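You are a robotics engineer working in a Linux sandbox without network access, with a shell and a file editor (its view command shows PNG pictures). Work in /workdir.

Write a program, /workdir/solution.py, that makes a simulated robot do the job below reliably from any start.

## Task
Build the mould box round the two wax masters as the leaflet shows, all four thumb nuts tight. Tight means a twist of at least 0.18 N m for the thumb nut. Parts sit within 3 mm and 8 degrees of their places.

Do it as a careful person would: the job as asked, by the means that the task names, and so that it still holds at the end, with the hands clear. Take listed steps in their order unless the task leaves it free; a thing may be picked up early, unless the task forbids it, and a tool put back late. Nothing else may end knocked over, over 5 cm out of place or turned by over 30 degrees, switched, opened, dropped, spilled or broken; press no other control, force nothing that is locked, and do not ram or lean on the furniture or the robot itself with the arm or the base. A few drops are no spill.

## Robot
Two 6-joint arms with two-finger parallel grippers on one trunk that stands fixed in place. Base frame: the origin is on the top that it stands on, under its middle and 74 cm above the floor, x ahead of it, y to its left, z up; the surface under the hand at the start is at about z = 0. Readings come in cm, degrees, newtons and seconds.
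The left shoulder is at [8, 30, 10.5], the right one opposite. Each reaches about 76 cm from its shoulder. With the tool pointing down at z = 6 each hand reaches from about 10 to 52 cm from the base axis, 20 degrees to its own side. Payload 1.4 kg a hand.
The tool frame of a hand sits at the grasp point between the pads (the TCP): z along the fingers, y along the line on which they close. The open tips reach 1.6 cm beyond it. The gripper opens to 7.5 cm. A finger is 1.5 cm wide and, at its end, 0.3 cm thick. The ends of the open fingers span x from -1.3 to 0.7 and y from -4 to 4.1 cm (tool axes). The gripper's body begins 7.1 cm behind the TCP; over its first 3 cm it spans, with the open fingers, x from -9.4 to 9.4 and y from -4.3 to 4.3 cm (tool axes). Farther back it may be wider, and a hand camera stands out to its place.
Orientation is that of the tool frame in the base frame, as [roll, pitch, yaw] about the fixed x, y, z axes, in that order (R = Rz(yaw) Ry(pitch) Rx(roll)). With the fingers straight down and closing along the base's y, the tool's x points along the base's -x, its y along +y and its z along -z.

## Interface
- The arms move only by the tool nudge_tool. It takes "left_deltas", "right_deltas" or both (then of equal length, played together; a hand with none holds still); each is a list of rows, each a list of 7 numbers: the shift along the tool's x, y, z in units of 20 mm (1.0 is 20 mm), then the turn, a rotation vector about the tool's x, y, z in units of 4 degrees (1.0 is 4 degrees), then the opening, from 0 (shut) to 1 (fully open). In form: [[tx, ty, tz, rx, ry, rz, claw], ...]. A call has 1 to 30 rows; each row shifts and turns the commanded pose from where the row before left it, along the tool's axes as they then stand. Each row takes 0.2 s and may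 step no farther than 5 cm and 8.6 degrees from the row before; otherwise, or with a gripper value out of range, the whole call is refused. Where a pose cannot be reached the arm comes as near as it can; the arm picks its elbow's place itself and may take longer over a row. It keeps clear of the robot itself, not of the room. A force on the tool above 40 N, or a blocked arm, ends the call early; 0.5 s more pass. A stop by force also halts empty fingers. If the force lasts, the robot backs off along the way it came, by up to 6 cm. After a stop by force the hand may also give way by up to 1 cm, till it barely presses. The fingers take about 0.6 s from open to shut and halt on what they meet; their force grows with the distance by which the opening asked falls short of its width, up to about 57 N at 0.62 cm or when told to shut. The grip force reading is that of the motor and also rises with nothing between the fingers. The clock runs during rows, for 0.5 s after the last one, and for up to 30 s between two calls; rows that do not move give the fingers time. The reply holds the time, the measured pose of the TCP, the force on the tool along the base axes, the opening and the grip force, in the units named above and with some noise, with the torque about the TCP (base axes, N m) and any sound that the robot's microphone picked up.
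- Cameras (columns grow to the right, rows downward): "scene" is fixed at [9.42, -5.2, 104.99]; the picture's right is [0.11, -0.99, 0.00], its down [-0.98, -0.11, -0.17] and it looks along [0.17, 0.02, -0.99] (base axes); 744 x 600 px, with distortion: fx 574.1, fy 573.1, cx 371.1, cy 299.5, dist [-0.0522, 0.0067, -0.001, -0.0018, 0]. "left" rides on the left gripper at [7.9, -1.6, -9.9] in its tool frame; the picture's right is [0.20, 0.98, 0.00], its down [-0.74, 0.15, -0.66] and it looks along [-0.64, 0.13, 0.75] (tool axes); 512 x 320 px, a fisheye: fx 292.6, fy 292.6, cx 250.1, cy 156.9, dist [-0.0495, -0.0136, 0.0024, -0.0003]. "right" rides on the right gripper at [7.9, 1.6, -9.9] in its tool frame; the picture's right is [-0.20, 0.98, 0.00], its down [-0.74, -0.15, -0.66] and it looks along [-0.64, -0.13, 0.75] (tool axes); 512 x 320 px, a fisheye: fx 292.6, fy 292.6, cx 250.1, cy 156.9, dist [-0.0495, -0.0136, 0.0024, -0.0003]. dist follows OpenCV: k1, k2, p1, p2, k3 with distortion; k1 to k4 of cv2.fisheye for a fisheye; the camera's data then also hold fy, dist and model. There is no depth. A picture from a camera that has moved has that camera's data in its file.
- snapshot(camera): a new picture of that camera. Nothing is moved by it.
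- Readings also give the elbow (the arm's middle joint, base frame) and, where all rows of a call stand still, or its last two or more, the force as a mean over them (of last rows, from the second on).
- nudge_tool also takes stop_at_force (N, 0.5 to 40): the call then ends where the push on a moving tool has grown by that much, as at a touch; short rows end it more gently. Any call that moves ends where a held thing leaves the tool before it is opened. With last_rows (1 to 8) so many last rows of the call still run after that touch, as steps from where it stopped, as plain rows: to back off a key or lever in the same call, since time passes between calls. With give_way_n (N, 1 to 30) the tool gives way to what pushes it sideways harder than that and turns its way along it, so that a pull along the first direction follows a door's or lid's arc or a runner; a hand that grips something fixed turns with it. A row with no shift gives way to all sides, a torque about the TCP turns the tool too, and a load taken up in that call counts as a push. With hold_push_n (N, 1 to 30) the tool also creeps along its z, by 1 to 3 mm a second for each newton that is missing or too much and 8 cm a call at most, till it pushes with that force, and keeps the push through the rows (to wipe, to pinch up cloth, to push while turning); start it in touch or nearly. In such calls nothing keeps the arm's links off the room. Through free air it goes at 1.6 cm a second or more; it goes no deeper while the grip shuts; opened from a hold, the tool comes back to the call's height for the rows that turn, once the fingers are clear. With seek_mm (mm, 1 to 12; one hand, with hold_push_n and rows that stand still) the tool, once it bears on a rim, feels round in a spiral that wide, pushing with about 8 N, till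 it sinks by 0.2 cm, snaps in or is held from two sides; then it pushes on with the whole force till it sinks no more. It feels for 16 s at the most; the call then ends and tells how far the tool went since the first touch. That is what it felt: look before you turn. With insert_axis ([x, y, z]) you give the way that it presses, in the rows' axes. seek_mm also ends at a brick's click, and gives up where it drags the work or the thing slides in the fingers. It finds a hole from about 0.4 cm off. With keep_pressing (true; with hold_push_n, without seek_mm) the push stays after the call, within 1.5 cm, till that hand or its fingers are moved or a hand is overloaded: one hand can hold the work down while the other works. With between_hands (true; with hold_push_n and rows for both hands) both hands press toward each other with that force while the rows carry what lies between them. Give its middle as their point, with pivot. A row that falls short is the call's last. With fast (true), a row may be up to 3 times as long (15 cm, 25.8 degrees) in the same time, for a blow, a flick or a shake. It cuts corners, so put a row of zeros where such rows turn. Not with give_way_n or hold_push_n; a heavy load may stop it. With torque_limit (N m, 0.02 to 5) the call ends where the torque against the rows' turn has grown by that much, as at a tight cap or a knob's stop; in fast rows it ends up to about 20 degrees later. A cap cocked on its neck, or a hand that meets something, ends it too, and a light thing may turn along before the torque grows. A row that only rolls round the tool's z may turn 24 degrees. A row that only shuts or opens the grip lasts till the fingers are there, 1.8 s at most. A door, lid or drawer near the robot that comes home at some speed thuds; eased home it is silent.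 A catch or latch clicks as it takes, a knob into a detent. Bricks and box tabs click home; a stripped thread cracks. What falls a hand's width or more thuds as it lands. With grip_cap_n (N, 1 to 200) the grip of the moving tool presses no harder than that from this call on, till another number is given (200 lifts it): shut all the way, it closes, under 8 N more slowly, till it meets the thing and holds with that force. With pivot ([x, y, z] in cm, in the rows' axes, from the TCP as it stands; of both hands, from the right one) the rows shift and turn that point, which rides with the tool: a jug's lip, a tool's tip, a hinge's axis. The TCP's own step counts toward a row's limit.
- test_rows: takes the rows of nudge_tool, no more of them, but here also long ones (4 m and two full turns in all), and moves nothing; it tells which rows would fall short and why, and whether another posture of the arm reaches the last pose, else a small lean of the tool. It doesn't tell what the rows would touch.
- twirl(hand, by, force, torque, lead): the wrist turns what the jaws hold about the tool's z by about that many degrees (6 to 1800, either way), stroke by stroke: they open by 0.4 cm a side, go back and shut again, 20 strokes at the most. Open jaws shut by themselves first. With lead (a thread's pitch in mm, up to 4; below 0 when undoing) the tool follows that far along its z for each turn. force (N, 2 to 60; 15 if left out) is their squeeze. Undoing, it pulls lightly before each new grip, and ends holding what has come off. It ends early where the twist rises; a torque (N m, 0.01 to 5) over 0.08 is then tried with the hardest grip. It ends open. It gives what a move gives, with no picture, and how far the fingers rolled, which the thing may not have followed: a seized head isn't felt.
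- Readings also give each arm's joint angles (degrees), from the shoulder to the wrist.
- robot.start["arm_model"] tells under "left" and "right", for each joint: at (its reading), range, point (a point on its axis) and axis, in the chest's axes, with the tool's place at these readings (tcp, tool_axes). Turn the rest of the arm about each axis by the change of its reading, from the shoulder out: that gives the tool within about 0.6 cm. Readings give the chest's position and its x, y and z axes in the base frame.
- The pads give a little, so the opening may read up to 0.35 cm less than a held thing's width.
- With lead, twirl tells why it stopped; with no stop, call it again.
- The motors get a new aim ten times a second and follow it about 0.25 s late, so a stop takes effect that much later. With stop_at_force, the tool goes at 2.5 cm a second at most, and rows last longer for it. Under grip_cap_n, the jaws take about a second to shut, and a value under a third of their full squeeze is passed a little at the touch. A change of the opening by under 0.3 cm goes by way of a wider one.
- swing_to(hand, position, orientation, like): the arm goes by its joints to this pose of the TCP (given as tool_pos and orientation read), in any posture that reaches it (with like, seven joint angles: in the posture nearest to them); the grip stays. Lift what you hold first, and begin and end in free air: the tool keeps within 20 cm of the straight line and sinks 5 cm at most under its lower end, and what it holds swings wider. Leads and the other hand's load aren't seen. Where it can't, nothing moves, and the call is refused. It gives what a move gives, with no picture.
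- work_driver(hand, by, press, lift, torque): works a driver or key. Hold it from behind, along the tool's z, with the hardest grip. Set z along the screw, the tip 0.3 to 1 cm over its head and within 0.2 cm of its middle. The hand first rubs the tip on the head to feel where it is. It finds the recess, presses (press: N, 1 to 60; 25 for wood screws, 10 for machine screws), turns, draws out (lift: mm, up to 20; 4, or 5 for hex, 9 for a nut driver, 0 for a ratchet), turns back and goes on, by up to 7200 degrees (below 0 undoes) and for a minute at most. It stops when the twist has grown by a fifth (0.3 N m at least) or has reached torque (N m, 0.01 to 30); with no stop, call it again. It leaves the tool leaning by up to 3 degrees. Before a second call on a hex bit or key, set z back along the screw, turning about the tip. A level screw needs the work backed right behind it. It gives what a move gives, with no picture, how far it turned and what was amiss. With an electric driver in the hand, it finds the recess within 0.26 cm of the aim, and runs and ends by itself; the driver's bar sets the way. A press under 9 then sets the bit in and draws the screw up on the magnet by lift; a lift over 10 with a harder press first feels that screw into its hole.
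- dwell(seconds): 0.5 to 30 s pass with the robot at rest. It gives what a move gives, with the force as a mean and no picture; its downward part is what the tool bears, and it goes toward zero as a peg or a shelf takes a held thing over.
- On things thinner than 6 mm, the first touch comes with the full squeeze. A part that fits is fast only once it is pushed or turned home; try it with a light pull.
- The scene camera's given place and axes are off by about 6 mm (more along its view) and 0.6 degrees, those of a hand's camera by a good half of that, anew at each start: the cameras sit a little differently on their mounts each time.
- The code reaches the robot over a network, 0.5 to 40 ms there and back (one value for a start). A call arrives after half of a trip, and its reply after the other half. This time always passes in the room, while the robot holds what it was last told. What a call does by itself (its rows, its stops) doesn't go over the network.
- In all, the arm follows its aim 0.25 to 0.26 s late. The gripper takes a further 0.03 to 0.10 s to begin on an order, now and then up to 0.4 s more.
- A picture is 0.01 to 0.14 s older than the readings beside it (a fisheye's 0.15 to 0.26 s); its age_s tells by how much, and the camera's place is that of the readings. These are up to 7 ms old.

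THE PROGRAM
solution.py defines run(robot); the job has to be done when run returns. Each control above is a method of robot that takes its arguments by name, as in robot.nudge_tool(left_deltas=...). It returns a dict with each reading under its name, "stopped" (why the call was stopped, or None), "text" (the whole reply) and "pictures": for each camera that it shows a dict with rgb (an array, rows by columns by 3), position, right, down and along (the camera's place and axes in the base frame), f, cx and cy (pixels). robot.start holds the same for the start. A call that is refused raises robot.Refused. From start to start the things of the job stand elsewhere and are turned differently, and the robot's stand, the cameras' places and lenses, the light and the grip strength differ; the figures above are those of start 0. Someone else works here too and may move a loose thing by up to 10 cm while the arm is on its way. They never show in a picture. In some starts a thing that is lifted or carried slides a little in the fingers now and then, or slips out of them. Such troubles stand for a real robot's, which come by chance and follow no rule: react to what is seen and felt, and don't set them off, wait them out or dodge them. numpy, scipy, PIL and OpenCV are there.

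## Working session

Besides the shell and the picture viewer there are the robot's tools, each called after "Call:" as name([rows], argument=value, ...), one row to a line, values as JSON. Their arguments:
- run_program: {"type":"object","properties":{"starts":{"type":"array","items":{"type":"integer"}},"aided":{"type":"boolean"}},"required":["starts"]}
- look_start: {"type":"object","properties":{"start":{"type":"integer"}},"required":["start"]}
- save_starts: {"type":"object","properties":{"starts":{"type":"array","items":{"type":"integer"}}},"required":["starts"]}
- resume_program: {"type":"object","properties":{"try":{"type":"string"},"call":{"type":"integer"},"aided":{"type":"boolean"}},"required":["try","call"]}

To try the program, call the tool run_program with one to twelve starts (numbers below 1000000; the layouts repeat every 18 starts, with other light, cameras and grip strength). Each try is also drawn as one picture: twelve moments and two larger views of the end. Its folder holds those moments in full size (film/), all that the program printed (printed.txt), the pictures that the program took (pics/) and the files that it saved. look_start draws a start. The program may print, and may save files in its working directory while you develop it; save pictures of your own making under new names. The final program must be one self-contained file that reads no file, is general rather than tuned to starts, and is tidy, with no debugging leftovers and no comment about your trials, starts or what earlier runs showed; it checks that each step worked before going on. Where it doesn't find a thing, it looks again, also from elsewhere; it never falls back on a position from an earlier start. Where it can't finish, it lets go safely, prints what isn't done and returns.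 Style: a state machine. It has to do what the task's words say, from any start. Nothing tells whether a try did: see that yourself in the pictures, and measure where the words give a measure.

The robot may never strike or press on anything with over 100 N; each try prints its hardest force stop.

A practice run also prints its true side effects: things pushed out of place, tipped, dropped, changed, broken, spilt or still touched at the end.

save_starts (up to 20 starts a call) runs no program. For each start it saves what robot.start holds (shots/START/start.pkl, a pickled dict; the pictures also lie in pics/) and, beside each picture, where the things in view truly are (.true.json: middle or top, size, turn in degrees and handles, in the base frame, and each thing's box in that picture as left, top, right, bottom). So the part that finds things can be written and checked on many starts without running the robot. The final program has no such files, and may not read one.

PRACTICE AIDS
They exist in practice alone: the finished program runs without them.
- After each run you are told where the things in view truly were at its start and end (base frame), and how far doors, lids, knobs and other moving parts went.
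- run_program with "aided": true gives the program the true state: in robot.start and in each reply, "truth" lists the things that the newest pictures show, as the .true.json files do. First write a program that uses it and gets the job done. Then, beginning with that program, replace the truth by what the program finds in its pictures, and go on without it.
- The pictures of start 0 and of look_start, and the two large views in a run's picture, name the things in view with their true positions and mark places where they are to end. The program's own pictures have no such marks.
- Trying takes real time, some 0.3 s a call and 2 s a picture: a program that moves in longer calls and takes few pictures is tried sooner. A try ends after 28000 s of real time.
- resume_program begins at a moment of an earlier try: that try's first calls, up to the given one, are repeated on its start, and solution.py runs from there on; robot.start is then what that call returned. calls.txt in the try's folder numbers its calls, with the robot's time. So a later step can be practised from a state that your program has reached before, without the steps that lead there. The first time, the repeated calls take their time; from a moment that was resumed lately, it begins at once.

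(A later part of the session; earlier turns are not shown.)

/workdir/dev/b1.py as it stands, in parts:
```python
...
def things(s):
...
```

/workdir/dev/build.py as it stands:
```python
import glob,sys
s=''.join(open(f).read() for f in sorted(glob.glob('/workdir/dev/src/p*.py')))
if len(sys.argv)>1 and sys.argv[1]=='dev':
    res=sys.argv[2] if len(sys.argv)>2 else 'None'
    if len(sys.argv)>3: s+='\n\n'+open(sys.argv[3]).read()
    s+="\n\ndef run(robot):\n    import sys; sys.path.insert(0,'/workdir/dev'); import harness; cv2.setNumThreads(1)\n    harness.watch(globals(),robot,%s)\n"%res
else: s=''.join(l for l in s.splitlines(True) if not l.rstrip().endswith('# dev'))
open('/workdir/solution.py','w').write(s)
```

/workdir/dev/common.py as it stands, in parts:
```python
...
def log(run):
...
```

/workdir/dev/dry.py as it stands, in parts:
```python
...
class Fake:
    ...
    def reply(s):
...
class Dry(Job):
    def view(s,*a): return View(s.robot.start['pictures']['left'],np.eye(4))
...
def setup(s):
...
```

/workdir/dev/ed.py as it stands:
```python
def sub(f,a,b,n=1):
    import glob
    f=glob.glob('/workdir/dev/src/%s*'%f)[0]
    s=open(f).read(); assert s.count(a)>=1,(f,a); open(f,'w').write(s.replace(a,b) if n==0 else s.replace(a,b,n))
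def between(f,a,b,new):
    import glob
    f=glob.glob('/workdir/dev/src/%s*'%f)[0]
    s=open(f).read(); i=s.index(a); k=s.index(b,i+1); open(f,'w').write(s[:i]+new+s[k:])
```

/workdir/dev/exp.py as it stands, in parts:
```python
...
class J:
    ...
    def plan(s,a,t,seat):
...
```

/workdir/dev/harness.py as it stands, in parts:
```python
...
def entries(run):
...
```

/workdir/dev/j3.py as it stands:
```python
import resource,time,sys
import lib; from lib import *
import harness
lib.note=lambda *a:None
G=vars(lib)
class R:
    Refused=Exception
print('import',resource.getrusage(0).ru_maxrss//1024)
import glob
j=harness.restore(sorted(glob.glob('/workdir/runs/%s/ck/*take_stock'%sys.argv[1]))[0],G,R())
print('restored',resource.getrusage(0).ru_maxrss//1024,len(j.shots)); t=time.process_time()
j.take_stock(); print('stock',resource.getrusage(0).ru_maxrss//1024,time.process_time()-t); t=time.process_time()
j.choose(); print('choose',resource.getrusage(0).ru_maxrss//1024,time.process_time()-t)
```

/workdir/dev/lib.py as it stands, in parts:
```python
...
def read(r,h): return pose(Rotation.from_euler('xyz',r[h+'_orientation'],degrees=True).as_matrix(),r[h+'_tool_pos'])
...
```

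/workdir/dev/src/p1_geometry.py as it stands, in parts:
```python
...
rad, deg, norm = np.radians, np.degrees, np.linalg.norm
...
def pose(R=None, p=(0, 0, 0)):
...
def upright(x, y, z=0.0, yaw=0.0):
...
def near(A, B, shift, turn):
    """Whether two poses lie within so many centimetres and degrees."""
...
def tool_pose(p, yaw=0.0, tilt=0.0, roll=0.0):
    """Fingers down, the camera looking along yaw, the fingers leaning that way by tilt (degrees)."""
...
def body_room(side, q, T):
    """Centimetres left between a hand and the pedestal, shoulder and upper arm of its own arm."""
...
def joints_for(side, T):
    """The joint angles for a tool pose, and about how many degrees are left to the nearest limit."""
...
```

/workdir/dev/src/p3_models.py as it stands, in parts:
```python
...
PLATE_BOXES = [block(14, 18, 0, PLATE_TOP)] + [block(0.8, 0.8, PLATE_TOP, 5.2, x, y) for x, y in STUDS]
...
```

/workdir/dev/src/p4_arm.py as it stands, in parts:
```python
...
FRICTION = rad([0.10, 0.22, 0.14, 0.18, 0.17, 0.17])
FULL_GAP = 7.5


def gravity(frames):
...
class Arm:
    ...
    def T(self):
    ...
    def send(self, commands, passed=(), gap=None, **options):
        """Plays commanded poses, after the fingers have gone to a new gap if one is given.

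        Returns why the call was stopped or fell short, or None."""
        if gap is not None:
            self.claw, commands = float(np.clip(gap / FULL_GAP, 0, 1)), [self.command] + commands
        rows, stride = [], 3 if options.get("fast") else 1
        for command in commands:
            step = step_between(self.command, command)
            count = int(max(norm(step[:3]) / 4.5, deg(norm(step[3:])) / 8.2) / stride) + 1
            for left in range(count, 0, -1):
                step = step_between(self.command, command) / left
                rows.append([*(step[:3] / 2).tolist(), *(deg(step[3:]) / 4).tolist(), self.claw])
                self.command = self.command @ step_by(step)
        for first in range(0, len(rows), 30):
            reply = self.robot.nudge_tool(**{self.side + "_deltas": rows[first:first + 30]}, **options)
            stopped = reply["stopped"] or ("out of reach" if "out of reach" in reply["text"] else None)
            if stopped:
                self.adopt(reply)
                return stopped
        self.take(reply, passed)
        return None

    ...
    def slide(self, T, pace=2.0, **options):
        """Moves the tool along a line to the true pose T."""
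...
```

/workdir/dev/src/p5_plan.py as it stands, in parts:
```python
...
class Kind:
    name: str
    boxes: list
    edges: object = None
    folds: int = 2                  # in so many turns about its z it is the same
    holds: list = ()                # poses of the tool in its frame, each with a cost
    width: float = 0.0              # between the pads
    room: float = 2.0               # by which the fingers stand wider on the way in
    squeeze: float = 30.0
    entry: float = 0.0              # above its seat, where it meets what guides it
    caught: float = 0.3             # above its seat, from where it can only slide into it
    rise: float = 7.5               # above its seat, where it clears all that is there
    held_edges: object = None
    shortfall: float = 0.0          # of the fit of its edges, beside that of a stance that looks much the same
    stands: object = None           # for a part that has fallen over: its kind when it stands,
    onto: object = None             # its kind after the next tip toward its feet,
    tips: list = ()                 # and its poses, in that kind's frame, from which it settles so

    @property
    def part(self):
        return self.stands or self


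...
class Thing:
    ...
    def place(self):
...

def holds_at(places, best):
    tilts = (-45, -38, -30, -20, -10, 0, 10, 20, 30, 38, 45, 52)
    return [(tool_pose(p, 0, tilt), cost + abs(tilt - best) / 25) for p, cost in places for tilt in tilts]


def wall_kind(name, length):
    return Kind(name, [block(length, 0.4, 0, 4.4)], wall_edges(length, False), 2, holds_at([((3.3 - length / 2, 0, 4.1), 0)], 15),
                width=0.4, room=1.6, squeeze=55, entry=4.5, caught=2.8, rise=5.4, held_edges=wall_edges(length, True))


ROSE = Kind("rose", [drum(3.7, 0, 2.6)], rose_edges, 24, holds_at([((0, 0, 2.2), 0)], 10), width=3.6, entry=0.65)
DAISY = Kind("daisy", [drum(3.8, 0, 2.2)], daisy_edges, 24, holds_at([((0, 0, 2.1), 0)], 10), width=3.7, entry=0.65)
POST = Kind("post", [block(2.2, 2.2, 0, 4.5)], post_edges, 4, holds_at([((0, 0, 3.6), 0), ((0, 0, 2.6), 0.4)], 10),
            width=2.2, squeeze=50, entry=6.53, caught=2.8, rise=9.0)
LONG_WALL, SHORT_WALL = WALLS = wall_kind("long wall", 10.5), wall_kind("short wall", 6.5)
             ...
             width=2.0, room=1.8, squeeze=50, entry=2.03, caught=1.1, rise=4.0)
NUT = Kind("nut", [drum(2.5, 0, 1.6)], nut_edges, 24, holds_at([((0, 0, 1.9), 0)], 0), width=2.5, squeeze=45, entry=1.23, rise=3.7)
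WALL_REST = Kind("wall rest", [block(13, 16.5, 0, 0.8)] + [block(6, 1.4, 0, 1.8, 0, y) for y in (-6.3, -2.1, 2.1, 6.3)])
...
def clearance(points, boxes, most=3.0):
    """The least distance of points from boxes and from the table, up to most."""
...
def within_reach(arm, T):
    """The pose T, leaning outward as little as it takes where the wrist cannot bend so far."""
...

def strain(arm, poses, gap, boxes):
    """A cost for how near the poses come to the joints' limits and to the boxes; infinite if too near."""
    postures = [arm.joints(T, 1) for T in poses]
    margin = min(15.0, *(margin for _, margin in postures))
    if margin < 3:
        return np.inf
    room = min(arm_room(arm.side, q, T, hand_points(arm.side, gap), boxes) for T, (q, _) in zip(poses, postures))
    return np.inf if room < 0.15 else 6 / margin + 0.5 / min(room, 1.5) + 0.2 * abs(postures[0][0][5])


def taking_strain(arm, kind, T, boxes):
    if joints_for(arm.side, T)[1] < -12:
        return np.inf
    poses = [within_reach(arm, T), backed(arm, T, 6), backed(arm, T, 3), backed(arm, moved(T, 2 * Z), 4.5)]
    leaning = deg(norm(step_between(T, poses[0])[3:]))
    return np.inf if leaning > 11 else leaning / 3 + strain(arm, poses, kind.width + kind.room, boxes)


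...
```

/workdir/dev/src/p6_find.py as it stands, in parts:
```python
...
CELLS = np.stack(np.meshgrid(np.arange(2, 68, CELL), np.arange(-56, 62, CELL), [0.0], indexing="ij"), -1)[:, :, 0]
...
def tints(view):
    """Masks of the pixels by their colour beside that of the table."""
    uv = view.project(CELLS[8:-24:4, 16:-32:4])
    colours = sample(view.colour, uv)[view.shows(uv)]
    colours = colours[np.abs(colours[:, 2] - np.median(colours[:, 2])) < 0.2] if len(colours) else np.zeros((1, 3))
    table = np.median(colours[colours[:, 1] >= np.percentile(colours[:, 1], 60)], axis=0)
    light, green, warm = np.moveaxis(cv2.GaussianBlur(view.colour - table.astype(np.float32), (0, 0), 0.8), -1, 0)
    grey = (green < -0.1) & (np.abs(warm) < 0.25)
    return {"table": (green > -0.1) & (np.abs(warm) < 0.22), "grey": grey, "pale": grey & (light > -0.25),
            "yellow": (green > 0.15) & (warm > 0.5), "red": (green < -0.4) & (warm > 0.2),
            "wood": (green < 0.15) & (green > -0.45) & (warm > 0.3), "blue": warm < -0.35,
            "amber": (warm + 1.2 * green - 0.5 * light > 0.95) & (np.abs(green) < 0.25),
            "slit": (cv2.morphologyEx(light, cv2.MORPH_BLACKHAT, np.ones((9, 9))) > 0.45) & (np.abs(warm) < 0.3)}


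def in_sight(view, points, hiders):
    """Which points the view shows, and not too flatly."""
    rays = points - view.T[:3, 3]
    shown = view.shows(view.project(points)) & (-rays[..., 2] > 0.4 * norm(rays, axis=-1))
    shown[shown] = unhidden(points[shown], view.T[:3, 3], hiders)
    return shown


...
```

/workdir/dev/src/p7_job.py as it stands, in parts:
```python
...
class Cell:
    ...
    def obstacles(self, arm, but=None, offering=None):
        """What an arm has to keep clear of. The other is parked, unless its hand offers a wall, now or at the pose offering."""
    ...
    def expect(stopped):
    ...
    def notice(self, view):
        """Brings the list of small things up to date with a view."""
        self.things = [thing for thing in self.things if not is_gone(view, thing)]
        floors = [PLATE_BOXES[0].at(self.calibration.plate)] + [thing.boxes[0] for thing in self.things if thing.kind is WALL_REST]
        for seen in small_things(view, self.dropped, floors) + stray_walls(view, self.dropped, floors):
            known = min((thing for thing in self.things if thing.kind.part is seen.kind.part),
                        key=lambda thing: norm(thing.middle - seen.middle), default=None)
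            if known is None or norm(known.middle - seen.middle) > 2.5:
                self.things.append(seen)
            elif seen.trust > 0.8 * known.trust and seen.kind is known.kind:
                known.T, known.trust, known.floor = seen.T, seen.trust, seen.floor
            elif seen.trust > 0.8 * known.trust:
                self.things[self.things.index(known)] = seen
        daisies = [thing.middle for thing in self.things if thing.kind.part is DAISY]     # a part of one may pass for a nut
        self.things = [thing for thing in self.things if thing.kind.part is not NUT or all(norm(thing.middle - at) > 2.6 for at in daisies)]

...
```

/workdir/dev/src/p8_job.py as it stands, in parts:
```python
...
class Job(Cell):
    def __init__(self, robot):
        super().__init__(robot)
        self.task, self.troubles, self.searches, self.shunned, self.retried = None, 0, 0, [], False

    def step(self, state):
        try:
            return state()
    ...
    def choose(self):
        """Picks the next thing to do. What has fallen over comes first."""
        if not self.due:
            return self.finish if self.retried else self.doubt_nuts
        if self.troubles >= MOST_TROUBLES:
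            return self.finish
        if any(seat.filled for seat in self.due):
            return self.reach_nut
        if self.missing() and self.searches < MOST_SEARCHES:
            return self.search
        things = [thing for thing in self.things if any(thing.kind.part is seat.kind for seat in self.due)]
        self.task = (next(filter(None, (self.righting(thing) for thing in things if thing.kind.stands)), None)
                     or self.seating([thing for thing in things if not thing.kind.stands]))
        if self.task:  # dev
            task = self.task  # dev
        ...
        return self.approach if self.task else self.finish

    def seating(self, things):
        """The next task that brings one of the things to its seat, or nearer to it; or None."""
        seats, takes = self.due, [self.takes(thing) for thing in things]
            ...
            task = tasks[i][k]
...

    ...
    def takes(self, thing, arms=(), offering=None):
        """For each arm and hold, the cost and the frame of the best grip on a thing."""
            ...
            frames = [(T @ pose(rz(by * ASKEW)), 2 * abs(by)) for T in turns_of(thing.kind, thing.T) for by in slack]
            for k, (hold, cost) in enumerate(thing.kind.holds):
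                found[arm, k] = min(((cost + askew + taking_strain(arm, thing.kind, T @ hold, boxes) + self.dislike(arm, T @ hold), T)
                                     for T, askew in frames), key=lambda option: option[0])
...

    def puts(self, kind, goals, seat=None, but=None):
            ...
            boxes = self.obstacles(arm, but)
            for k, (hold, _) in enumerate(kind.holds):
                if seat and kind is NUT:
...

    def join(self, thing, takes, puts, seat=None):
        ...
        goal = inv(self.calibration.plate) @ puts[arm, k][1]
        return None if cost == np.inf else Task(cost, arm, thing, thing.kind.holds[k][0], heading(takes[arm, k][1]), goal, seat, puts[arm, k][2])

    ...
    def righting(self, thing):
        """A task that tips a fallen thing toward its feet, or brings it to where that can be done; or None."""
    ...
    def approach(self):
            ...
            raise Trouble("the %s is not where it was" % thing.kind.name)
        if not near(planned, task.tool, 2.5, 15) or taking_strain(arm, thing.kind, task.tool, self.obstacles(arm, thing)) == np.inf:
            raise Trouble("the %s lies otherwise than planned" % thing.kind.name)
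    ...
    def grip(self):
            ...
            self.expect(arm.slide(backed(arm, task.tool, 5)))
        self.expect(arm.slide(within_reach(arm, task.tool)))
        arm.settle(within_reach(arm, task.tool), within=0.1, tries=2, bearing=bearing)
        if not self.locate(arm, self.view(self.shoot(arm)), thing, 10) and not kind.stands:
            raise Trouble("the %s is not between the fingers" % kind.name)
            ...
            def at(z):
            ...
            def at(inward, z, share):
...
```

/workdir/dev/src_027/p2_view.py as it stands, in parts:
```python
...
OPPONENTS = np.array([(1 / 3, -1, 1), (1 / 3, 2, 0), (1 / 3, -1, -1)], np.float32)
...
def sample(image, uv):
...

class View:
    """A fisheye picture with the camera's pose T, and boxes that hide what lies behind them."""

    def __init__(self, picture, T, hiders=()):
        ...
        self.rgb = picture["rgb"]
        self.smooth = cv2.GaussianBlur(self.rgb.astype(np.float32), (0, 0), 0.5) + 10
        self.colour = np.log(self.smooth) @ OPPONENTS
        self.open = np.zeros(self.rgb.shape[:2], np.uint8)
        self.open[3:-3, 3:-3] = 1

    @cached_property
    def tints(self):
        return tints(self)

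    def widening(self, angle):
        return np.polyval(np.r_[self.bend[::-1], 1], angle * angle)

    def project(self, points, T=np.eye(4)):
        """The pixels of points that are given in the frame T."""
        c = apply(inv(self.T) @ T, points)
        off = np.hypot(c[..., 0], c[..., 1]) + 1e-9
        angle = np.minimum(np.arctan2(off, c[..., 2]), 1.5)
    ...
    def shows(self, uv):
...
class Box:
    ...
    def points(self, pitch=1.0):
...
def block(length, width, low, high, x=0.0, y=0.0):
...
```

View /workdir/v/a.png

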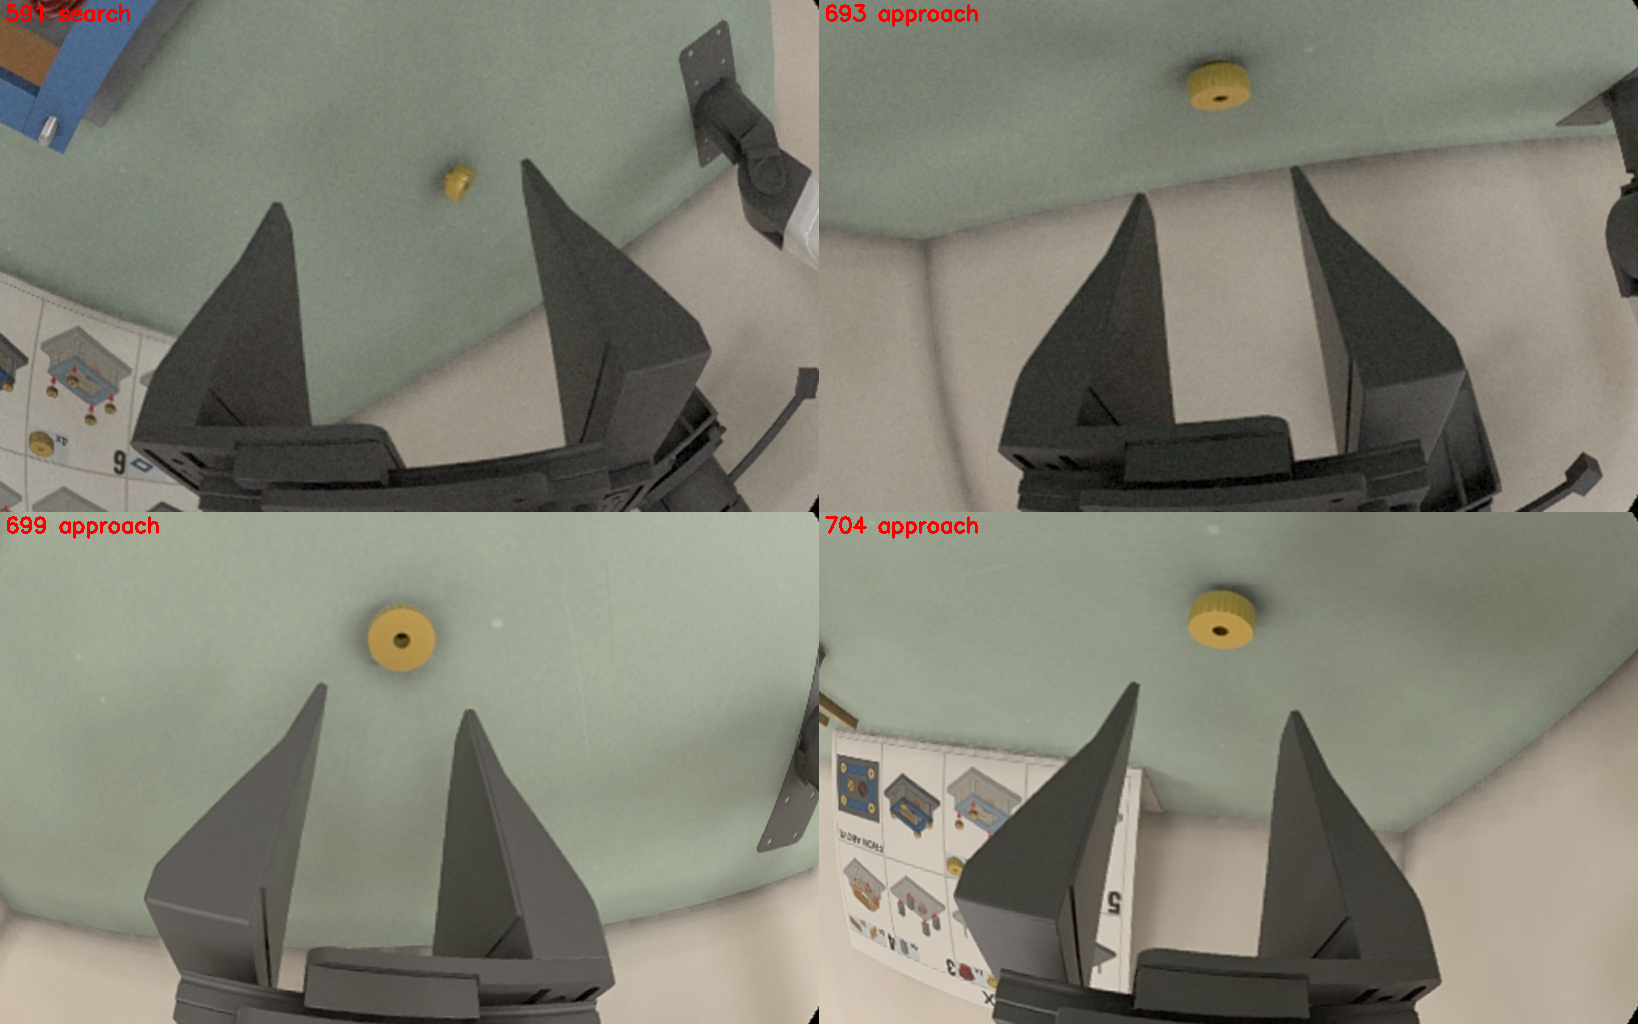

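```bash
cd /workdir/dev; cat > /tmp/e.py <<'E'
from ed import *
# memory
sub('p2','''        self.smooth = cv2.GaussianBlur(self.rgb.astype(np.float32), (0, 0), 0.5) + 10
        self.colour = np.log(self.smooth) @ OPPONENTS
''','')
sub('p2','''    @cached_property
    def tints(self):
''','''    @cached_property
    def smooth(self):
        return smoothed(self.rgb)

    @cached_property
    def colour(self):
        return np.log(self.smooth) @ OPPONENTS

    @cached_property
    def tints(self):
''')
sub('p2','''class View:
''','''def smoothed(rgb):
    return cv2.GaussianBlur(rgb.astype(np.float32), (0, 0), 0.5) + 10


class View:
''')
sub('p6','''    uv = view.project(CELLS[8:-24:4, 16:-32:4])
    colours = sample(view.colour, uv)[view.shows(uv)]
''','''    uv, colour = view.project(CELLS[8:-24:4, 16:-32:4]), np.log(smoothed(view.rgb)) @ OPPONENTS
    colours = sample(colour, uv)[view.shows(uv)]
''')
sub('p6','cv2.GaussianBlur(view.colour - table','cv2.GaussianBlur(colour - table')
# steep views only change a stance
sub('p6','''def in_sight(view, points, hiders):
    """Which points the view shows, and not too flatly."""
    rays = points - view.T[:3, 3]
    shown = view.shows(view.project(points)) & (-rays[..., 2] > 0.4 * norm(rays, axis=-1))
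''','''def steepness(view, points):
    rays = view.T[:3, 3] - points
    return rays[..., 2] / norm(rays, axis=-1)


def in_sight(view, points, hiders):
    """Which points the view shows, and not too flatly."""
    shown = view.shows(view.project(points)) & (steepness(view, points) > 0.4)
''')
sub('p7','''            elif seen.trust > 0.8 * known.trust:
''','''            elif seen.trust > 0.8 * known.trust and steepness(view, seen.place) > 0.62:
''')
# last resort
sub('p5','''def holds_at(places, best):
    tilts = (-45, -38, -30, -20, -10, 0, 10, 20, 30, 38, 45, 52)
    return [(tool_pose(p, 0, tilt), cost + abs(tilt - best) / 25) for p, cost in places for tilt in tilts]
''','''def holds_at(places, best):
    tilts = (-45, -38, -30, -20, -10, 0, 10, 20, 30, 38, 45, 52)
    return [(tool_pose(p, 0, tilt), cost + abs(tilt - best) / 25) for p, cost in places for tilt in tilts]


def pinches_at(z):
    """Holds with only the ends of the fingers, for a thing that is all but out of reach."""
    return [(tool_pose(z * Z, 0, tilt) @ pose(None, -1.1 * Z), 4.0) for tilt in (-45, -41, -37, -30, -15, 0, 20, 45)]
''')
sub('p5','''    held_edges: object = None
''','''    held_edges: object = None
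    pinches: list = ()              # further holds, for when none of the others will do
''')
sub('p5','10), width=3.6, entry=0.65)','10), width=3.6, entry=0.65, pinches=pinches_at(2.0))')
sub('p5','10), width=3.7, entry=0.65)','10), width=3.7, entry=0.65, pinches=pinches_at(1.8))')
sub('p5','caught=2.8, rise=9.0)','caught=2.8, rise=9.0, pinches=pinches_at(2.0) + pinches_at(3.6))')
sub('p5','width=2.5, squeeze=45, entry=1.23, rise=3.7)','width=2.5, squeeze=45, entry=1.23, rise=3.7,\n           pinches=pinches_at(1.4))')
sub('p5','''def strain(arm, poses, gap, boxes):
    """A cost for how near the poses come to the joints' limits and to the boxes; infinite if too near."""
''','''def strain(arm, poses, gap, boxes, daring=False):
    """A cost for how near the poses come to the joints' limits and to the boxes; infinite if too near."""
''')
sub('p5','    if margin < 3:\n','    if margin < (0.2 if daring else 3):\n')
sub('p5','''    return np.inf if room < 0.15 else 6 / margin + 0.5 / min(room, 1.5) + 0.2 * abs(postures[0][0][5])
''','''    return np.inf if room < (0 if daring else 0.15) else 6 / max(margin, 0.6) + 0.5 / np.clip(room, 0.1, 1.5) + 0.2 * abs(postures[0][0][5])
''')
sub('p5','def taking_strain(arm, kind, T, boxes):','def taking_strain(arm, kind, T, boxes, daring):')
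sub('p5','strain(arm, poses, kind.width + kind.room, boxes)','strain(arm, poses, kind.width + kind.room, boxes, daring)')
sub('p8','''[], False

    def step''','''[], False
        self.daring = False             # whether grips with hardly any room to spare are tried

    def step''')
sub('p8','''        self.task = (next(filter(None, (self.righting(thing) for thing in things if thing.kind.stands)), None)
                     or self.seating([thing for thing in things if not thing.kind.stands]))
''','''        self.task = self.plan(things, daring=False) or self.plan(things, daring=True)
''')
sub('p8','''    def seating(self, things):''','''    def plan(self, things, daring):
        """The next task for one of the things, or None. What has fallen over comes first."""
        self.daring = daring
        rightings = (self.righting(thing) for thing in things if thing.kind.stands)
        return next(filter(None, rightings), None) or self.seating([thing for thing in things if not thing.kind.stands])

    def holds(self, kind):
        return list(kind.holds) + list(kind.pinches if self.daring else ())

    def seating(self, things):''')
sub('p8','"""Picks the next thing to do. What has fallen over comes first."""','"""Picks the next thing to do."""')
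s=open('src/p8_job.py').read()
s=s.replace("enumerate(thing.kind.holds)","enumerate(self.holds(thing.kind))").replace("enumerate(kind.holds)","enumerate(self.holds(kind))").replace("thing.kind.holds[k][0]","self.holds(thing.kind)[k][0]")
s=s.replace("taking_strain(arm, thing.kind, T @ hold, boxes)","taking_strain(arm, thing.kind, T @ hold, boxes, self.daring)").replace("self.obstacles(arm, thing)) == np.inf","self.obstacles(arm, thing), self.daring) == np.inf")
open('src/p8_job.py','w').write(s)
E
PYTHONPATH=. python3 /tmp/e.py; grep -n "pinches" src/*.py | cut -c1-110; OMP_NUM_THREADS=1 python3 j3.py 033_start100; sed -n '/^def setup/,/^$/p' dry.py
```

```text
src/p5_plan.py:21:    pinches: list = ()              # further holds, for when none of the others will do
src/p5_plan.py:70:def pinches_at(z):
src/p5_plan.py:80:ROSE = Kind("rose", [drum(3.7, 0, 2.6)], rose_edges, 24, holds_at([((0, 0, 2.2), 0)], 10), w
src/p5_plan.py:81:DAISY = Kind("daisy", [drum(3.8, 0, 2.2)], daisy_edges, 24, holds_at([((0, 0, 2.1), 0)], 10)
src/p5_plan.py:83:            width=2.2, squeeze=50, entry=6.53, caught=2.8, rise=9.0, pinches=pinches_at(2.0)
src/p5_plan.py:89:           pinches=pinches_at(1.4))
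src/p8_job.py:168:        return list(kind.holds) + list(kind.pinches if self.daring else ())
src/p8_job.py:332:    def pinches(self, T):
src/p8_job.py:351:        fits = [fit(guess, firm + spread([0.2, 0, 0.25], [0, 3, 0]), search, None) for guess
src/p8_job.py:352:        slid = max((fit for fit in fits if self.pinches(fit.T)), key=lambda fit: fit.agreeme
import 95
restored 108 29
stock 238 16.500447709
choose 238 6.974301944999997
def setup(s):
    r=Fake(load(s)); j=r.job=Dry(r); x,y,ly=PL[s]
    j.calibration.guess_plate(upright(x,y),.1,.1); j.plate_known=True; j.room=[side_wall(y+59),block(20,300,0,100,81)]
    j.things=[Thing(WALL_REST,t.T) if t.kind.name=='rest' else t for t in things(s)]+[Thing(LEAFLET,upright(x+27,ly))]
    j.things+=[Thing(FRAME_REST,moved(t.T,-1.2*Z)) for t in j.things if t.kind is FRAME]
    return r,j
out=[]
for s in map(int,sys.argv[1:] if __name__=='__main__' else []):
    out=[]; t0=time.time(); r,j=setup(s)
    j.searches=9; st=j.choose; r.state='park'
    if j.missing(): j.steps=[[e for e in step if e.kind not in j.missing() or e is not [f for f in step if f.kind is e.kind][0]] for step in j.steps]
    try:
        for a in j.arms.values(): j.park(a)
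        while st: r.state=st.__name__; st=j.step(st)
    except Exception: traceback.print_exc()
    print(s,' '.join(out),'| %ds %d calls %d pics cpu %d'%(r.clock,r.n,r.pics,time.time()-t0),flush=True)
```

```bash
cd /workdir/dev; sed -i 's/pinches_at/end_holds/g; s/pinches=/last_holds=/g; s/    pinches: list = ()              #/    last_holds: list = ()           #/' src/p5_plan.py; sed -i 's/kind.pinches if/kind.last_holds if/' src/p8_job.py; cat > j6.py <<'E'
from dry import *
import dry
rng=np.random.default_rng(int(sys.argv[1])); res=Counter(); t0=time.time()
while time.time()-t0<float(sys.argv[2]):
    s=int(rng.integers(18)); r,j=setup(s)
    cand=[t for t in j.things if t.kind in (ROSE,DAISY,POST,NUT)]; th=cand[rng.integers(len(cand))]
    for step in j.steps:
        if any(e.kind is th.kind for e in step): break
        for e in step:
            e.filled=True; ts=[t for t in j.things if t.kind is e.kind]
            if ts: j.things.remove(ts[0])
    boxes=[b for t in j.things if t is not th for b in t.boxes]+[b.at(j.calibration.plate) for b in PLATE_BOXES]+[block(9,20,0,.6,6,y) for y in (30,-30)]+j.room
    src=th.place.copy()
    for _ in range(6):
        while 1:
            a=rng.uniform(0,7); p=src+rng.uniform(4,10)*np.array([np.cos(a),np.sin(a),0]); th.T=upright(*p[:2],0,rng.uniform(0,7))
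            if p[0]>3 and clearance(np.vstack([b.points() for b in th.boxes])+.2*Z,boxes)>.05: break
        out='none'
        for j.daring in (False,True):
            if any(c[0]<99 for c in j.takes(th).values()): out='daring' if j.daring else 'ok'; break
        res[out]+=1
        if out!='ok': print(out,s,th.kind.name,p[:2].round(1),'gap %.1f'%clearance(np.vstack([b.points() for b in th.boxes])+.2*Z+2.6*Z*0,boxes),flush=True)
print(res)
E
export OMP_NUM_THREADS=1; (python3 j6.py 1 150 > o1.txt &); python3 j6.py 2 150 > o2.txt; sleep 8; cat o1.txt o2.txt | sort | cut -c1-80
```

```text
Counter({'ok': 59, 'daring': 1})
Counter({'ok': 84})
daring 11 daisy [ 13.9 -28.1] gap 0.7
```

```bash
cd /workdir/dev; echo "LIMITS=(400,6)" > /tmp/x.py; python3 build.py dev "('033_start110',110,'choose')" /tmp/x.py
```

```text
(no output)
```

Call:
resume_program(try="033_start110", call=110)

```text
start 110: the program ran to its end; ended at 318 s after 8 calls; force stops 0; side effects: none; picture: runs/034_start110/film.png
truly, at the start (base frame, cm): red master rose middle [53.5, 24.1, 1.3], turned -155.0 degrees; grooved post middle [43.2, 8.7, 2.3], turned 77.0 degrees; grooved post middle [26.3, 18.6, 2.3], turned 122.0 degrees; grooved post middle [31.3, 3.0, 2.3], turned -156.0 degrees; grooved post middle [41.5, 17.4, 2.3], turned 164.0 degrees; long amber wall middle [40.1, -46.4, 3.0], turned -129.0 degrees; long amber wall middle [36.8, -43.7, 3.0], turned -129.0 degrees; short amber wall middle [33.6, -41.1, 3.0], turned -129.0 degrees; short amber wall middle [30.3, -38.5, 3.0], turned -129.0 degrees; blue top frame middle [48.5, -9.9, 1.6], turned -97.0 degrees; thumb nut middle [34.3, 10.6, 0.8], turned -167.0 degrees; thumb nut middle [35.8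, 24.1, 0.8], turned -53.0 degrees; thumb nut middle [50.1, 12.4, 0.8], turned -44.0 degrees; thumb nut middle [20.3, 12.5, 0.8], turned -171.0 degrees; wall rest middle [35.2, -42.4, 0.9], turned -129.0 degrees; mould box plate middle [32.5, -15.5, 4.1], turned -90.0 degrees
truly, at the end (base frame, cm): red master rose middle [32.5, -12.9, 2.9], turned 147.0 degrees; yellow master daisy middle [12.4, -30.4, 1.1], turned 127.0 degrees; grooved post middle [43.2, 8.7, 2.3], turned 77.0 degrees; grooved post middle [26.3, 18.6, 2.3], turned 122.0 degrees; grooved post middle [31.3, 3.0, 2.3], turned -156.0 degrees; grooved post middle [41.5, 17.4, 2.3], turned 164.0 degrees; long amber wall middle [40.1, -46.4, 3.0], turned -129.0 degrees; long amber wall middle [36.8, -43.7, 3.0], turned -129.0 degrees; short amber wall middle [33.6, -41.1, 3.0], turned -129.0 degrees; short amber wall middle [30.3, -38.5, 3.0], turned -129.0 degrees; blue top frame middle [48.5, -9.9, 1.6], turned -97.0 degrees; thumb nut middle [34.3, 10.6, 0.8], turned -167.0 degrees; thumb nut middle [35.8, 24.1, 0.8], turned -53.0 degrees; thumb nut middle [50.1, 12.4, 0.8], turned -44.0 degrees; thumb nut middle [20.3, 12.5, 0.8], turned -171.0 degrees; wall rest middle [35.2, -42.4, 0.9], turned -129.0 degrees
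grip: out of reach
Not done: daisy, post, post, post, post, long wall, long wall, short wall, short wall, frame, nut, nut, nut, nut
clock 318 cpu 90 calls 118
```

```bash
cd /workdir/dev; cut -c1-200 /workdir/runs/034_start110/trace.txt; python3 - <<'E'
from lib import *
import harness
for e in harness.entries('034_start110'):
    r=e['r']
    if e['call']!='snapshot':
        T=read(r,'right'); q=joints_for('right',T)[0]
        print(e['n'],e['state'],T[:3,3],deg(q).round(),'body %.2f'%body_room('right',q,T), [l[:300] for l in r['text'].split('\n') if 'reach' in l or 'meet' in l])
E
```

```text
110 == choose 0
110 task daisy [ 12.09 -30.42  -0.01] right cost 13.4 tilt 37 [-9.4  19.66  0.  ] sweep 0 lean 0 RELAY
110 == approach 0
114 locate 0.87 share 0.65 level 0.23 z -0.08 lean 0.0 [-0.01 -0.   -0.07]
114 == grip 282
115   >> right hand out of reach, approached as far as the arm can: row 6 (row 6: the arm would meet the robot's body; short by 0
115 TROUBLE out of reach
115 == recover 284
117   >> right hand out of reach, approached as far as the arm can: row 4 (row 4: the arm would meet the robot's body; short by 1
117 == choose 285
117 == finish 285
111 approach [ 28.26 -17.55  15.08] [ 16. -16.  25.  67.   6.  77.] body 10.00 []
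112 approach [ 17.2  -32.51   8.57] [-24.   5.  32.  84.   6.   5.] body 2.66 []
113 approach [ 16.86 -32.51   8.5 ] [-24.   5.  33.  84.   6.   5.] body 2.43 []
115 grip [ 13.17 -30.51   3.01] [-23.   8.  48.  70.   7.   5.] body 0.37 ["right hand out of reach, approached as far as the arm can: row 6 (row 6: the arm would meet the robot's body; short by 0.5 cm and 0.0 degrees)"]
117 recover [ 13.13 -30.59   7.05] [-24.  -3.  44.  80.   7.   5.] body 0.40 ["right hand out of reach, approached as far as the arm can: row 4 (row 4: the arm would meet the robot's body; short by 1.1 cm and 1.0 degrees)"]
118 finish [ 24.46 -32.74  17.95] [-10. -19.  17.  80.   4.  -9.] body 6.65 []
```

```bash
cd /workdir/dev; cat > /tmp/e.py <<'E'
from ed import *
sub('p8','''        self.expect(arm.slide(within_reach(arm, task.tool)))
''','''        stopped = arm.slide(within_reach(arm, task.tool))
        self.expect(None if self.daring and stopped == OUT_OF_REACH else stopped)
''')
sub('p4','''("out of reach" if "out of reach" in reply["text"] else None)''','''(OUT_OF_REACH if OUT_OF_REACH in reply["text"] else None)''')
sub('p4','FULL_GAP = 7.5\n','FULL_GAP = 7.5\nOUT_OF_REACH = "out of reach"\n')
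E
PYTHONPATH=. python3 /tmp/e.py; echo "LIMITS=(420,6)" > /tmp/x.py; python3 build.py dev "('034_start110',110,'approach')" /tmp/x.py
```

```text
(no output)
```

Call:
resume_program(try="033_start110", call=110)

```text
start 110: the program ran to its end; ended at 365 s after 27 calls; force stops 0; side effects: none; picture: runs/035_start110/film.png
truly, at the start (base frame, cm): red master rose middle [53.5, 24.1, 1.3], turned -155.0 degrees; grooved post middle [43.2, 8.7, 2.3], turned 77.0 degrees; grooved post middle [26.3, 18.6, 2.3], turned 122.0 degrees; grooved post middle [31.3, 3.0, 2.3], turned -156.0 degrees; grooved post middle [41.5, 17.4, 2.3], turned 164.0 degrees; long amber wall middle [40.1, -46.4, 3.0], turned -129.0 degrees; long amber wall middle [36.8, -43.7, 3.0], turned -129.0 degrees; short amber wall middle [33.6, -41.1, 3.0], turned -129.0 degrees; short amber wall middle [30.3, -38.5, 3.0], turned -129.0 degrees; blue top frame middle [48.5, -9.9, 1.6], turned -97.0 degrees; thumb nut middle [34.3, 10.6, 0.8], turned -167.0 degrees; thumb nut middle [35.8, 24.1, 0.8], turned -53.0 degrees; thumb nut middle [50.1, 12.4, 0.8], turned -44.0 degrees; thumb nut middle [20.3, 12.5, 0.8], turned -171.0 degrees; wall rest middle [35.2, -42.4, 0.9], turned -129.0 degrees; mould box plate middle [32.5, -15.5, 4.1], turned -90.0 degrees
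truly, at the end (base frame, cm): red master rose middle [32.5, -12.9, 2.9], turned 147.0 degrees; yellow master daisy middle [12.4, -30.4, 1.1], turned 127.0 degrees; grooved post middle [43.2, 8.7, 2.3], turned 77.0 degrees; grooved post middle [26.3, 18.6, 2.3], turned 122.0 degrees; grooved post middle [31.3, 3.0, 2.3], turned -156.0 degrees; grooved post middle [41.5, 17.4, 2.3], turned 164.0 degrees; long amber wall middle [40.1, -46.4, 3.0], turned -129.0 degrees; long amber wall middle [36.8, -43.7, 3.0], turned -129.0 degrees; short amber wall middle [33.6, -41.1, 3.0], turned -129.0 degrees; short amber wall middle [30.1, -38.3, 3.0], turned -129.0 degrees; blue top frame middle [48.5, -9.9, 1.6], turned -97.0 degrees; thumb nut middle [34.3, 10.6, 0.8], turned -167.0 degrees; thumb nut middle [35.8, 24.1, 0.8], turned -53.0 degrees; thumb nut middle [50.1, 12.4, 0.8], turned -44.0 degrees; thumb nut middle [20.3, 12.5, 0.8], turned -171.0 degrees; wall rest middle [35.2, -42.4, 0.9], turned -129.0 degrees
grip: the daisy is not between the fingers
grip: the daisy is not between the fingers
grip: the daisy is not between the fingers
Not done: daisy, post, post, post, post, long wall, long wall, short wall, short wall, frame, nut, nut, nut, nut
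clock 365 cpu 172 calls 137
```

```bash
grep -v sight /workdir/runs/035_start110/trace.txt | cut -c1-150 | head -60
```

```text
110 == approach 0
114 locate 0.88 share 0.66 level 0.23 z -0.11 lean 0.0 [-0.03  0.01 -0.09]
114 == grip 252
115   >> right hand out of reach, approached as far as the arm can: row 6 (row 6: the arm would meet the robot's body; short by 0
116   >> right hand out of reach, approached as far as the arm can: row 1 (row 1: the arm would meet the robot's body; short by 0
117 locate 0.00 share 0.00 level 0.24 z -0.11 lean 0.0 [0. 0. 0.]
117 TROUBLE the daisy is not between the fingers
117 == recover 255
119   >> right hand out of reach, approached as far as the arm can: row 4 (row 4: the arm would meet the robot's body; short by 1
119 == choose 256
119 task daisy [ 11.95 -30.61  -0.11] right cost 20.3 tilt 41 [-9.4  19.66  0.  ] sweep 0 lean 0 RELAY
119 == approach 256
122 locate 0.89 share 0.76 level 0.23 z -0.09 lean 0.0 [-0.02 -0.   -0.08]
122 == grip 289
123   >> right hand out of reach, approached as far as the arm can: row 7 (row 7: the arm would meet the robot's body; short by 0
124   >> right hand out of reach, approached as far as the arm can: row 1 (row 1: the arm would meet the robot's body; short by 0
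125 locate 0.00 share 0.00 level 0.25 z -0.09 lean 0.0 [0. 0. 0.]
125 TROUBLE the daisy is not between the fingers
125 == recover 292
127   >> right hand out of reach, approached as far as the arm can: row 4 (row 4: the arm would meet the robot's body; short by 0
127 == choose 294
127 task daisy [ 11.94 -30.6   -0.09] right cost 24.1 tilt 41 [-9.4  19.66  0.  ] sweep 0 lean 0 RELAY
127 == approach 294
131 locate 0.88 share 0.79 level 0.23 z -0.09 lean 0.0 [-0.02  0.01 -0.09]
131 == grip 327
133   >> right hand out of reach, approached as far as the arm can: row 1 (row 1: the arm would meet the robot's body; short by 0
134 locate 0.00 share 0.00 level 0.25 z -0.09 lean 0.0 [0. 0. 0.]
134 TROUBLE the daisy is not between the fingers
134 == recover 331
136   >> right hand out of reach, approached as far as the arm can: row 4 (row 4: the arm would meet the robot's body; short by 0
136 == choose 332
136 == finish 332
```

```bash
cd /workdir/dev; cat > /tmp/e.py <<'E'
from ed import *
sub('p8','thing, 10) and not kind.stands:','thing, 10) and not (kind.stands or self.daring):')
E
PYTHONPATH=. python3 /tmp/e.py; echo "LIMITS=(370,2)" > /tmp/x.py; python3 build.py dev "('034_start110',110,'approach')" /tmp/x.py; echo "LIMITS=(370,3)" > /tmp/x.py; python3 build.py dev "('034_start110',110,'approach')" /tmp/x.py
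```

```text
(no output)
```

Call:
resume_program(try="033_start110", call=110)

```text
start 110: the program ran to its end; ended at 372 s after 81 calls; force stops 0; side effects: mb post is still touched; picture: runs/036_start110/film.png
truly, at the start (base frame, cm): red master rose middle [53.5, 24.1, 1.3], turned -155.0 degrees; grooved post middle [43.2, 8.7, 2.3], turned 77.0 degrees; grooved post middle [26.3, 18.6, 2.3], turned 122.0 degrees; grooved post middle [31.3, 3.0, 2.3], turned -156.0 degrees; grooved post middle [41.5, 17.4, 2.3], turned 164.0 degrees; long amber wall middle [40.1, -46.4, 3.0], turned -129.0 degrees; long amber wall middle [36.8, -43.7, 3.0], turned -129.0 degrees; short amber wall middle [33.6, -41.1, 3.0], turned -129.0 degrees; short amber wall middle [30.3, -38.5, 3.0], turned -129.0 degrees; blue top frame middle [48.5, -9.9, 1.6], turned -97.0 degrees; thumb nut middle [34.3, 10.6, 0.8], turned -167.0 degrees; thumb nut middle [35.8, 24.1, 0.8], turned -53.0 degrees; thumb nut middle [50.1, 12.4, 0.8], turned -44.0 degrees; thumb nut middle [20.3, 12.5, 0.8], turned -171.0 degrees; wall rest middle [35.2, -42.4, 0.9], turned -129.0 degrees; mould box plate middle [32.5, -15.5, 4.1], turned -90.0 degrees
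truly, at the end (base frame, cm): red master rose middle [32.5, -12.9, 2.9], turned 147.0 degrees; yellow master daisy middle [32.5, -18.1, 2.7], turned -36.0 degrees; grooved post middle [43.2, 8.7, 2.3], turned 77.0 degrees; grooved post middle [26.3, 18.6, 2.3], turned 122.0 degrees; grooved post middle [28.5, -21.5, 3.9], turned 179.0 degrees; grooved post middle [39.7, 17.9, 8.3], turned 163.0 degrees; long amber wall middle [40.1, -46.4, 3.0], turned -129.0 degrees; long amber wall middle [36.8, -43.7, 3.0], turned -129.0 degrees; short amber wall middle [33.6, -41.1, 3.0], turned -129.0 degrees; short amber wall middle [30.3, -38.5, 3.0], turned -129.0 degrees; blue top frame middle [48.5, -9.9, 1.6], turned -97.0 degrees; thumb nut middle [34.3, 10.6, 0.8], turned -167.0 degrees; thumb nut middle [35.8, 24.1, 0.8], turned -53.0 degrees; thumb nut middle [50.1, 12.4, 0.8], turned -44.0 degrees; thumb nut middle [20.3, 12.5, 0.8], turned -171.0 degrees; wall rest middle [35.2, -42.4, 0.9], turned -129.0 degrees
clock 372 cpu 22 calls 191
```

```bash
grep -v sight /workdir/runs/036_start110/trace.txt | cut -c1-150 | head -60
```

```text
110 == approach 0
114 locate 0.86 share 0.66 level 0.23 z -0.05 lean 0.0 [-0.01  0.   -0.04]
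114 == grip 252
115   >> right hand out of reach, approached as far as the arm can: row 6 (row 6: the arm would meet the robot's body; short by 0
116   >> right hand out of reach, approached as far as the arm can: row 1 (row 1: the arm would meet the robot's body; short by 0
117 locate 0.00 share 0.00 level 0.24 z -0.05 lean 0.0 [0. 0. 0.]
118   >> right hand out of reach, approached as far as the arm can: row 1 (row 1: the arm would meet the robot's body; short by 0
119 gap 3.59 off [-0.13  0.01  0.55]
119 == lift 258
121   in hand 0.64 share 0.79 [-0.05 -0.04  0.01] [ 0.14 -0.18  0.01] gap 3.59
121   in hand 0.67 share 0.78 [-0.15 -0.03 -0.12] [ 0.09 -5.2  -0.02] gap 3.59
121 == carry 261
123 == set_down 270
124   in hand 0.67 share 0.79 [-0.04 -0.03  0.02] [ 0.07 -0.12 -0.06] gap 3.59
124   in hand 0.68 share 0.78 [-0.11 -0.03 -0.12] [ 0.1  -4.28 -0.02] gap 3.59
126    at [ 0.08  0.12 -0.18] lean 0.3 [-0.6, -0.3, 1.8] gap 3.59
128 == choose 276
128 task daisy [23.08  4.12  0.  ] right cost 2.7 tilt 10 [-0.  -2.6  1.6] sweep 0 lean 0 seat
128 == approach 276
131 locate 0.88 share 1.00 level 0.22 z -0.06 lean 0.0 [ 0.03  0.03 -0.06]
131 == grip 285
135 locate 0.80 share 1.00 level 0.22 z 0.08 lean 0.1 [-0.06  0.    0.15]
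137 gap 3.65 off [-0.02  0.06 -0.22]
137 == lift 292
139   in hand 0.86 share 0.71 [-0.02 -0.   -0.09] [ 0.02 -0.52 -0.  ] gap 3.65
139   in hand 0.89 share 0.70 [ 0.03  0.01 -0.18] [ 0.09 -1.51 -0.01] gap 3.65
139 == carry 295
141   in hand 0.75 share 0.71 [-0.04 -0.01 -0.05] [ 0.06 -0.32 -0.01] gap 3.65
141   in hand 0.76 share 0.71 [-0.07 -0.02 -0.02] [ 0.11 -0.7  -0.02] gap 3.65
141 == slip_on 298
143   in hand 0.80 share 0.71 [-0.06 -0.02 -0.01] [ 0.17 -0.1  -0.03] gap 3.65
143   in hand 0.80 share 0.71 [-0.12 -0.02  0.06] [ 0.17 -0.18 -0.03] gap 3.65
149    at [ 0.05 -0.06  1.13] lean 0.2 [0.2, -0.2, -0.4] gap 3.65
152    at [-0.07 -0.03  0.41] lean 0.2 [0.3, -0.6, 0.3] gap 3.65
153    at [-0.01  0.07 -0.03] lean 0.2 [0.0, -1.2, 1.6] gap 3.65
154    at [-0.01  0.07 -0.05] lean 0.2 [0.3, -0.6, 6.3] gap 3.65
154 == release 311
156 == inspect 315
157 PLACED daisy 0.90 share 0.88 [-0.    0.06 -0.07] lean 0.2
157 == choose 315
157 task post [31.08  2.84  0.01] right cost 1.7 tilt 10 [-4.  -6.   1.6] sweep 0 lean 0 seat
157 == approach 315
160 locate 0.84 share 1.00 level 0.20 z 0.07 lean 0.1 [-0.03 -0.01  0.04]
160 == grip 324
163 locate 0.67 share 0.93 level 0.21 z 0.13 lean 0.1 [ 0.09 -0.08  0.06]
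165 gap 2.13 off [-0.01  0.03 -0.16]
165 == lift 331
167   in hand 0.62 share 0.64 [0.03 0.01 0.02] [-0.05  0.02  0.19] gap 2.13
167   in hand 0.68 share 0.64 [-0.17 -0.08  0.6 ] [ 0.16  4.28 -0.19] gap 2.13
167 == carry 333
169   in hand 0.60 share 0.64 [0.01 0.   0.06] [-0.01 -0.04  0.18] gap 2.13
169   in hand 0.64 share 0.65 [-0.13 -0.04  0.37] [ 0.12  1.5  -0.1 ] gap 2.13
169 == slip_on 337
171   in hand 0.62 share 0.64 [-0.01  0.    0.1 ] [-0.03  0.04  0.03] gap 2.13
171   in hand 0.67 share 0.64 [-0.16 -0.06  0.52] [ 0.06  3.06 -0.15] gap 2.13
172    at [-0.    0.    6.96] lean 0.2 [0.2, 0.4, 0.3] gap 2.13
175    at [0.11 0.03 6.35] lean 0.4 [0.8, -0.2, -0.6] gap 2.13
176    at [ 0.1  -0.01  5.78] lean 0.4 [0.9, 0.6, 0.0] gap 2.13
177    at [ 0.14 -0.03 -0.12] lean 0.4 [-0.4, -0.1, 4.4] gap 2.13
177 == release 349
```

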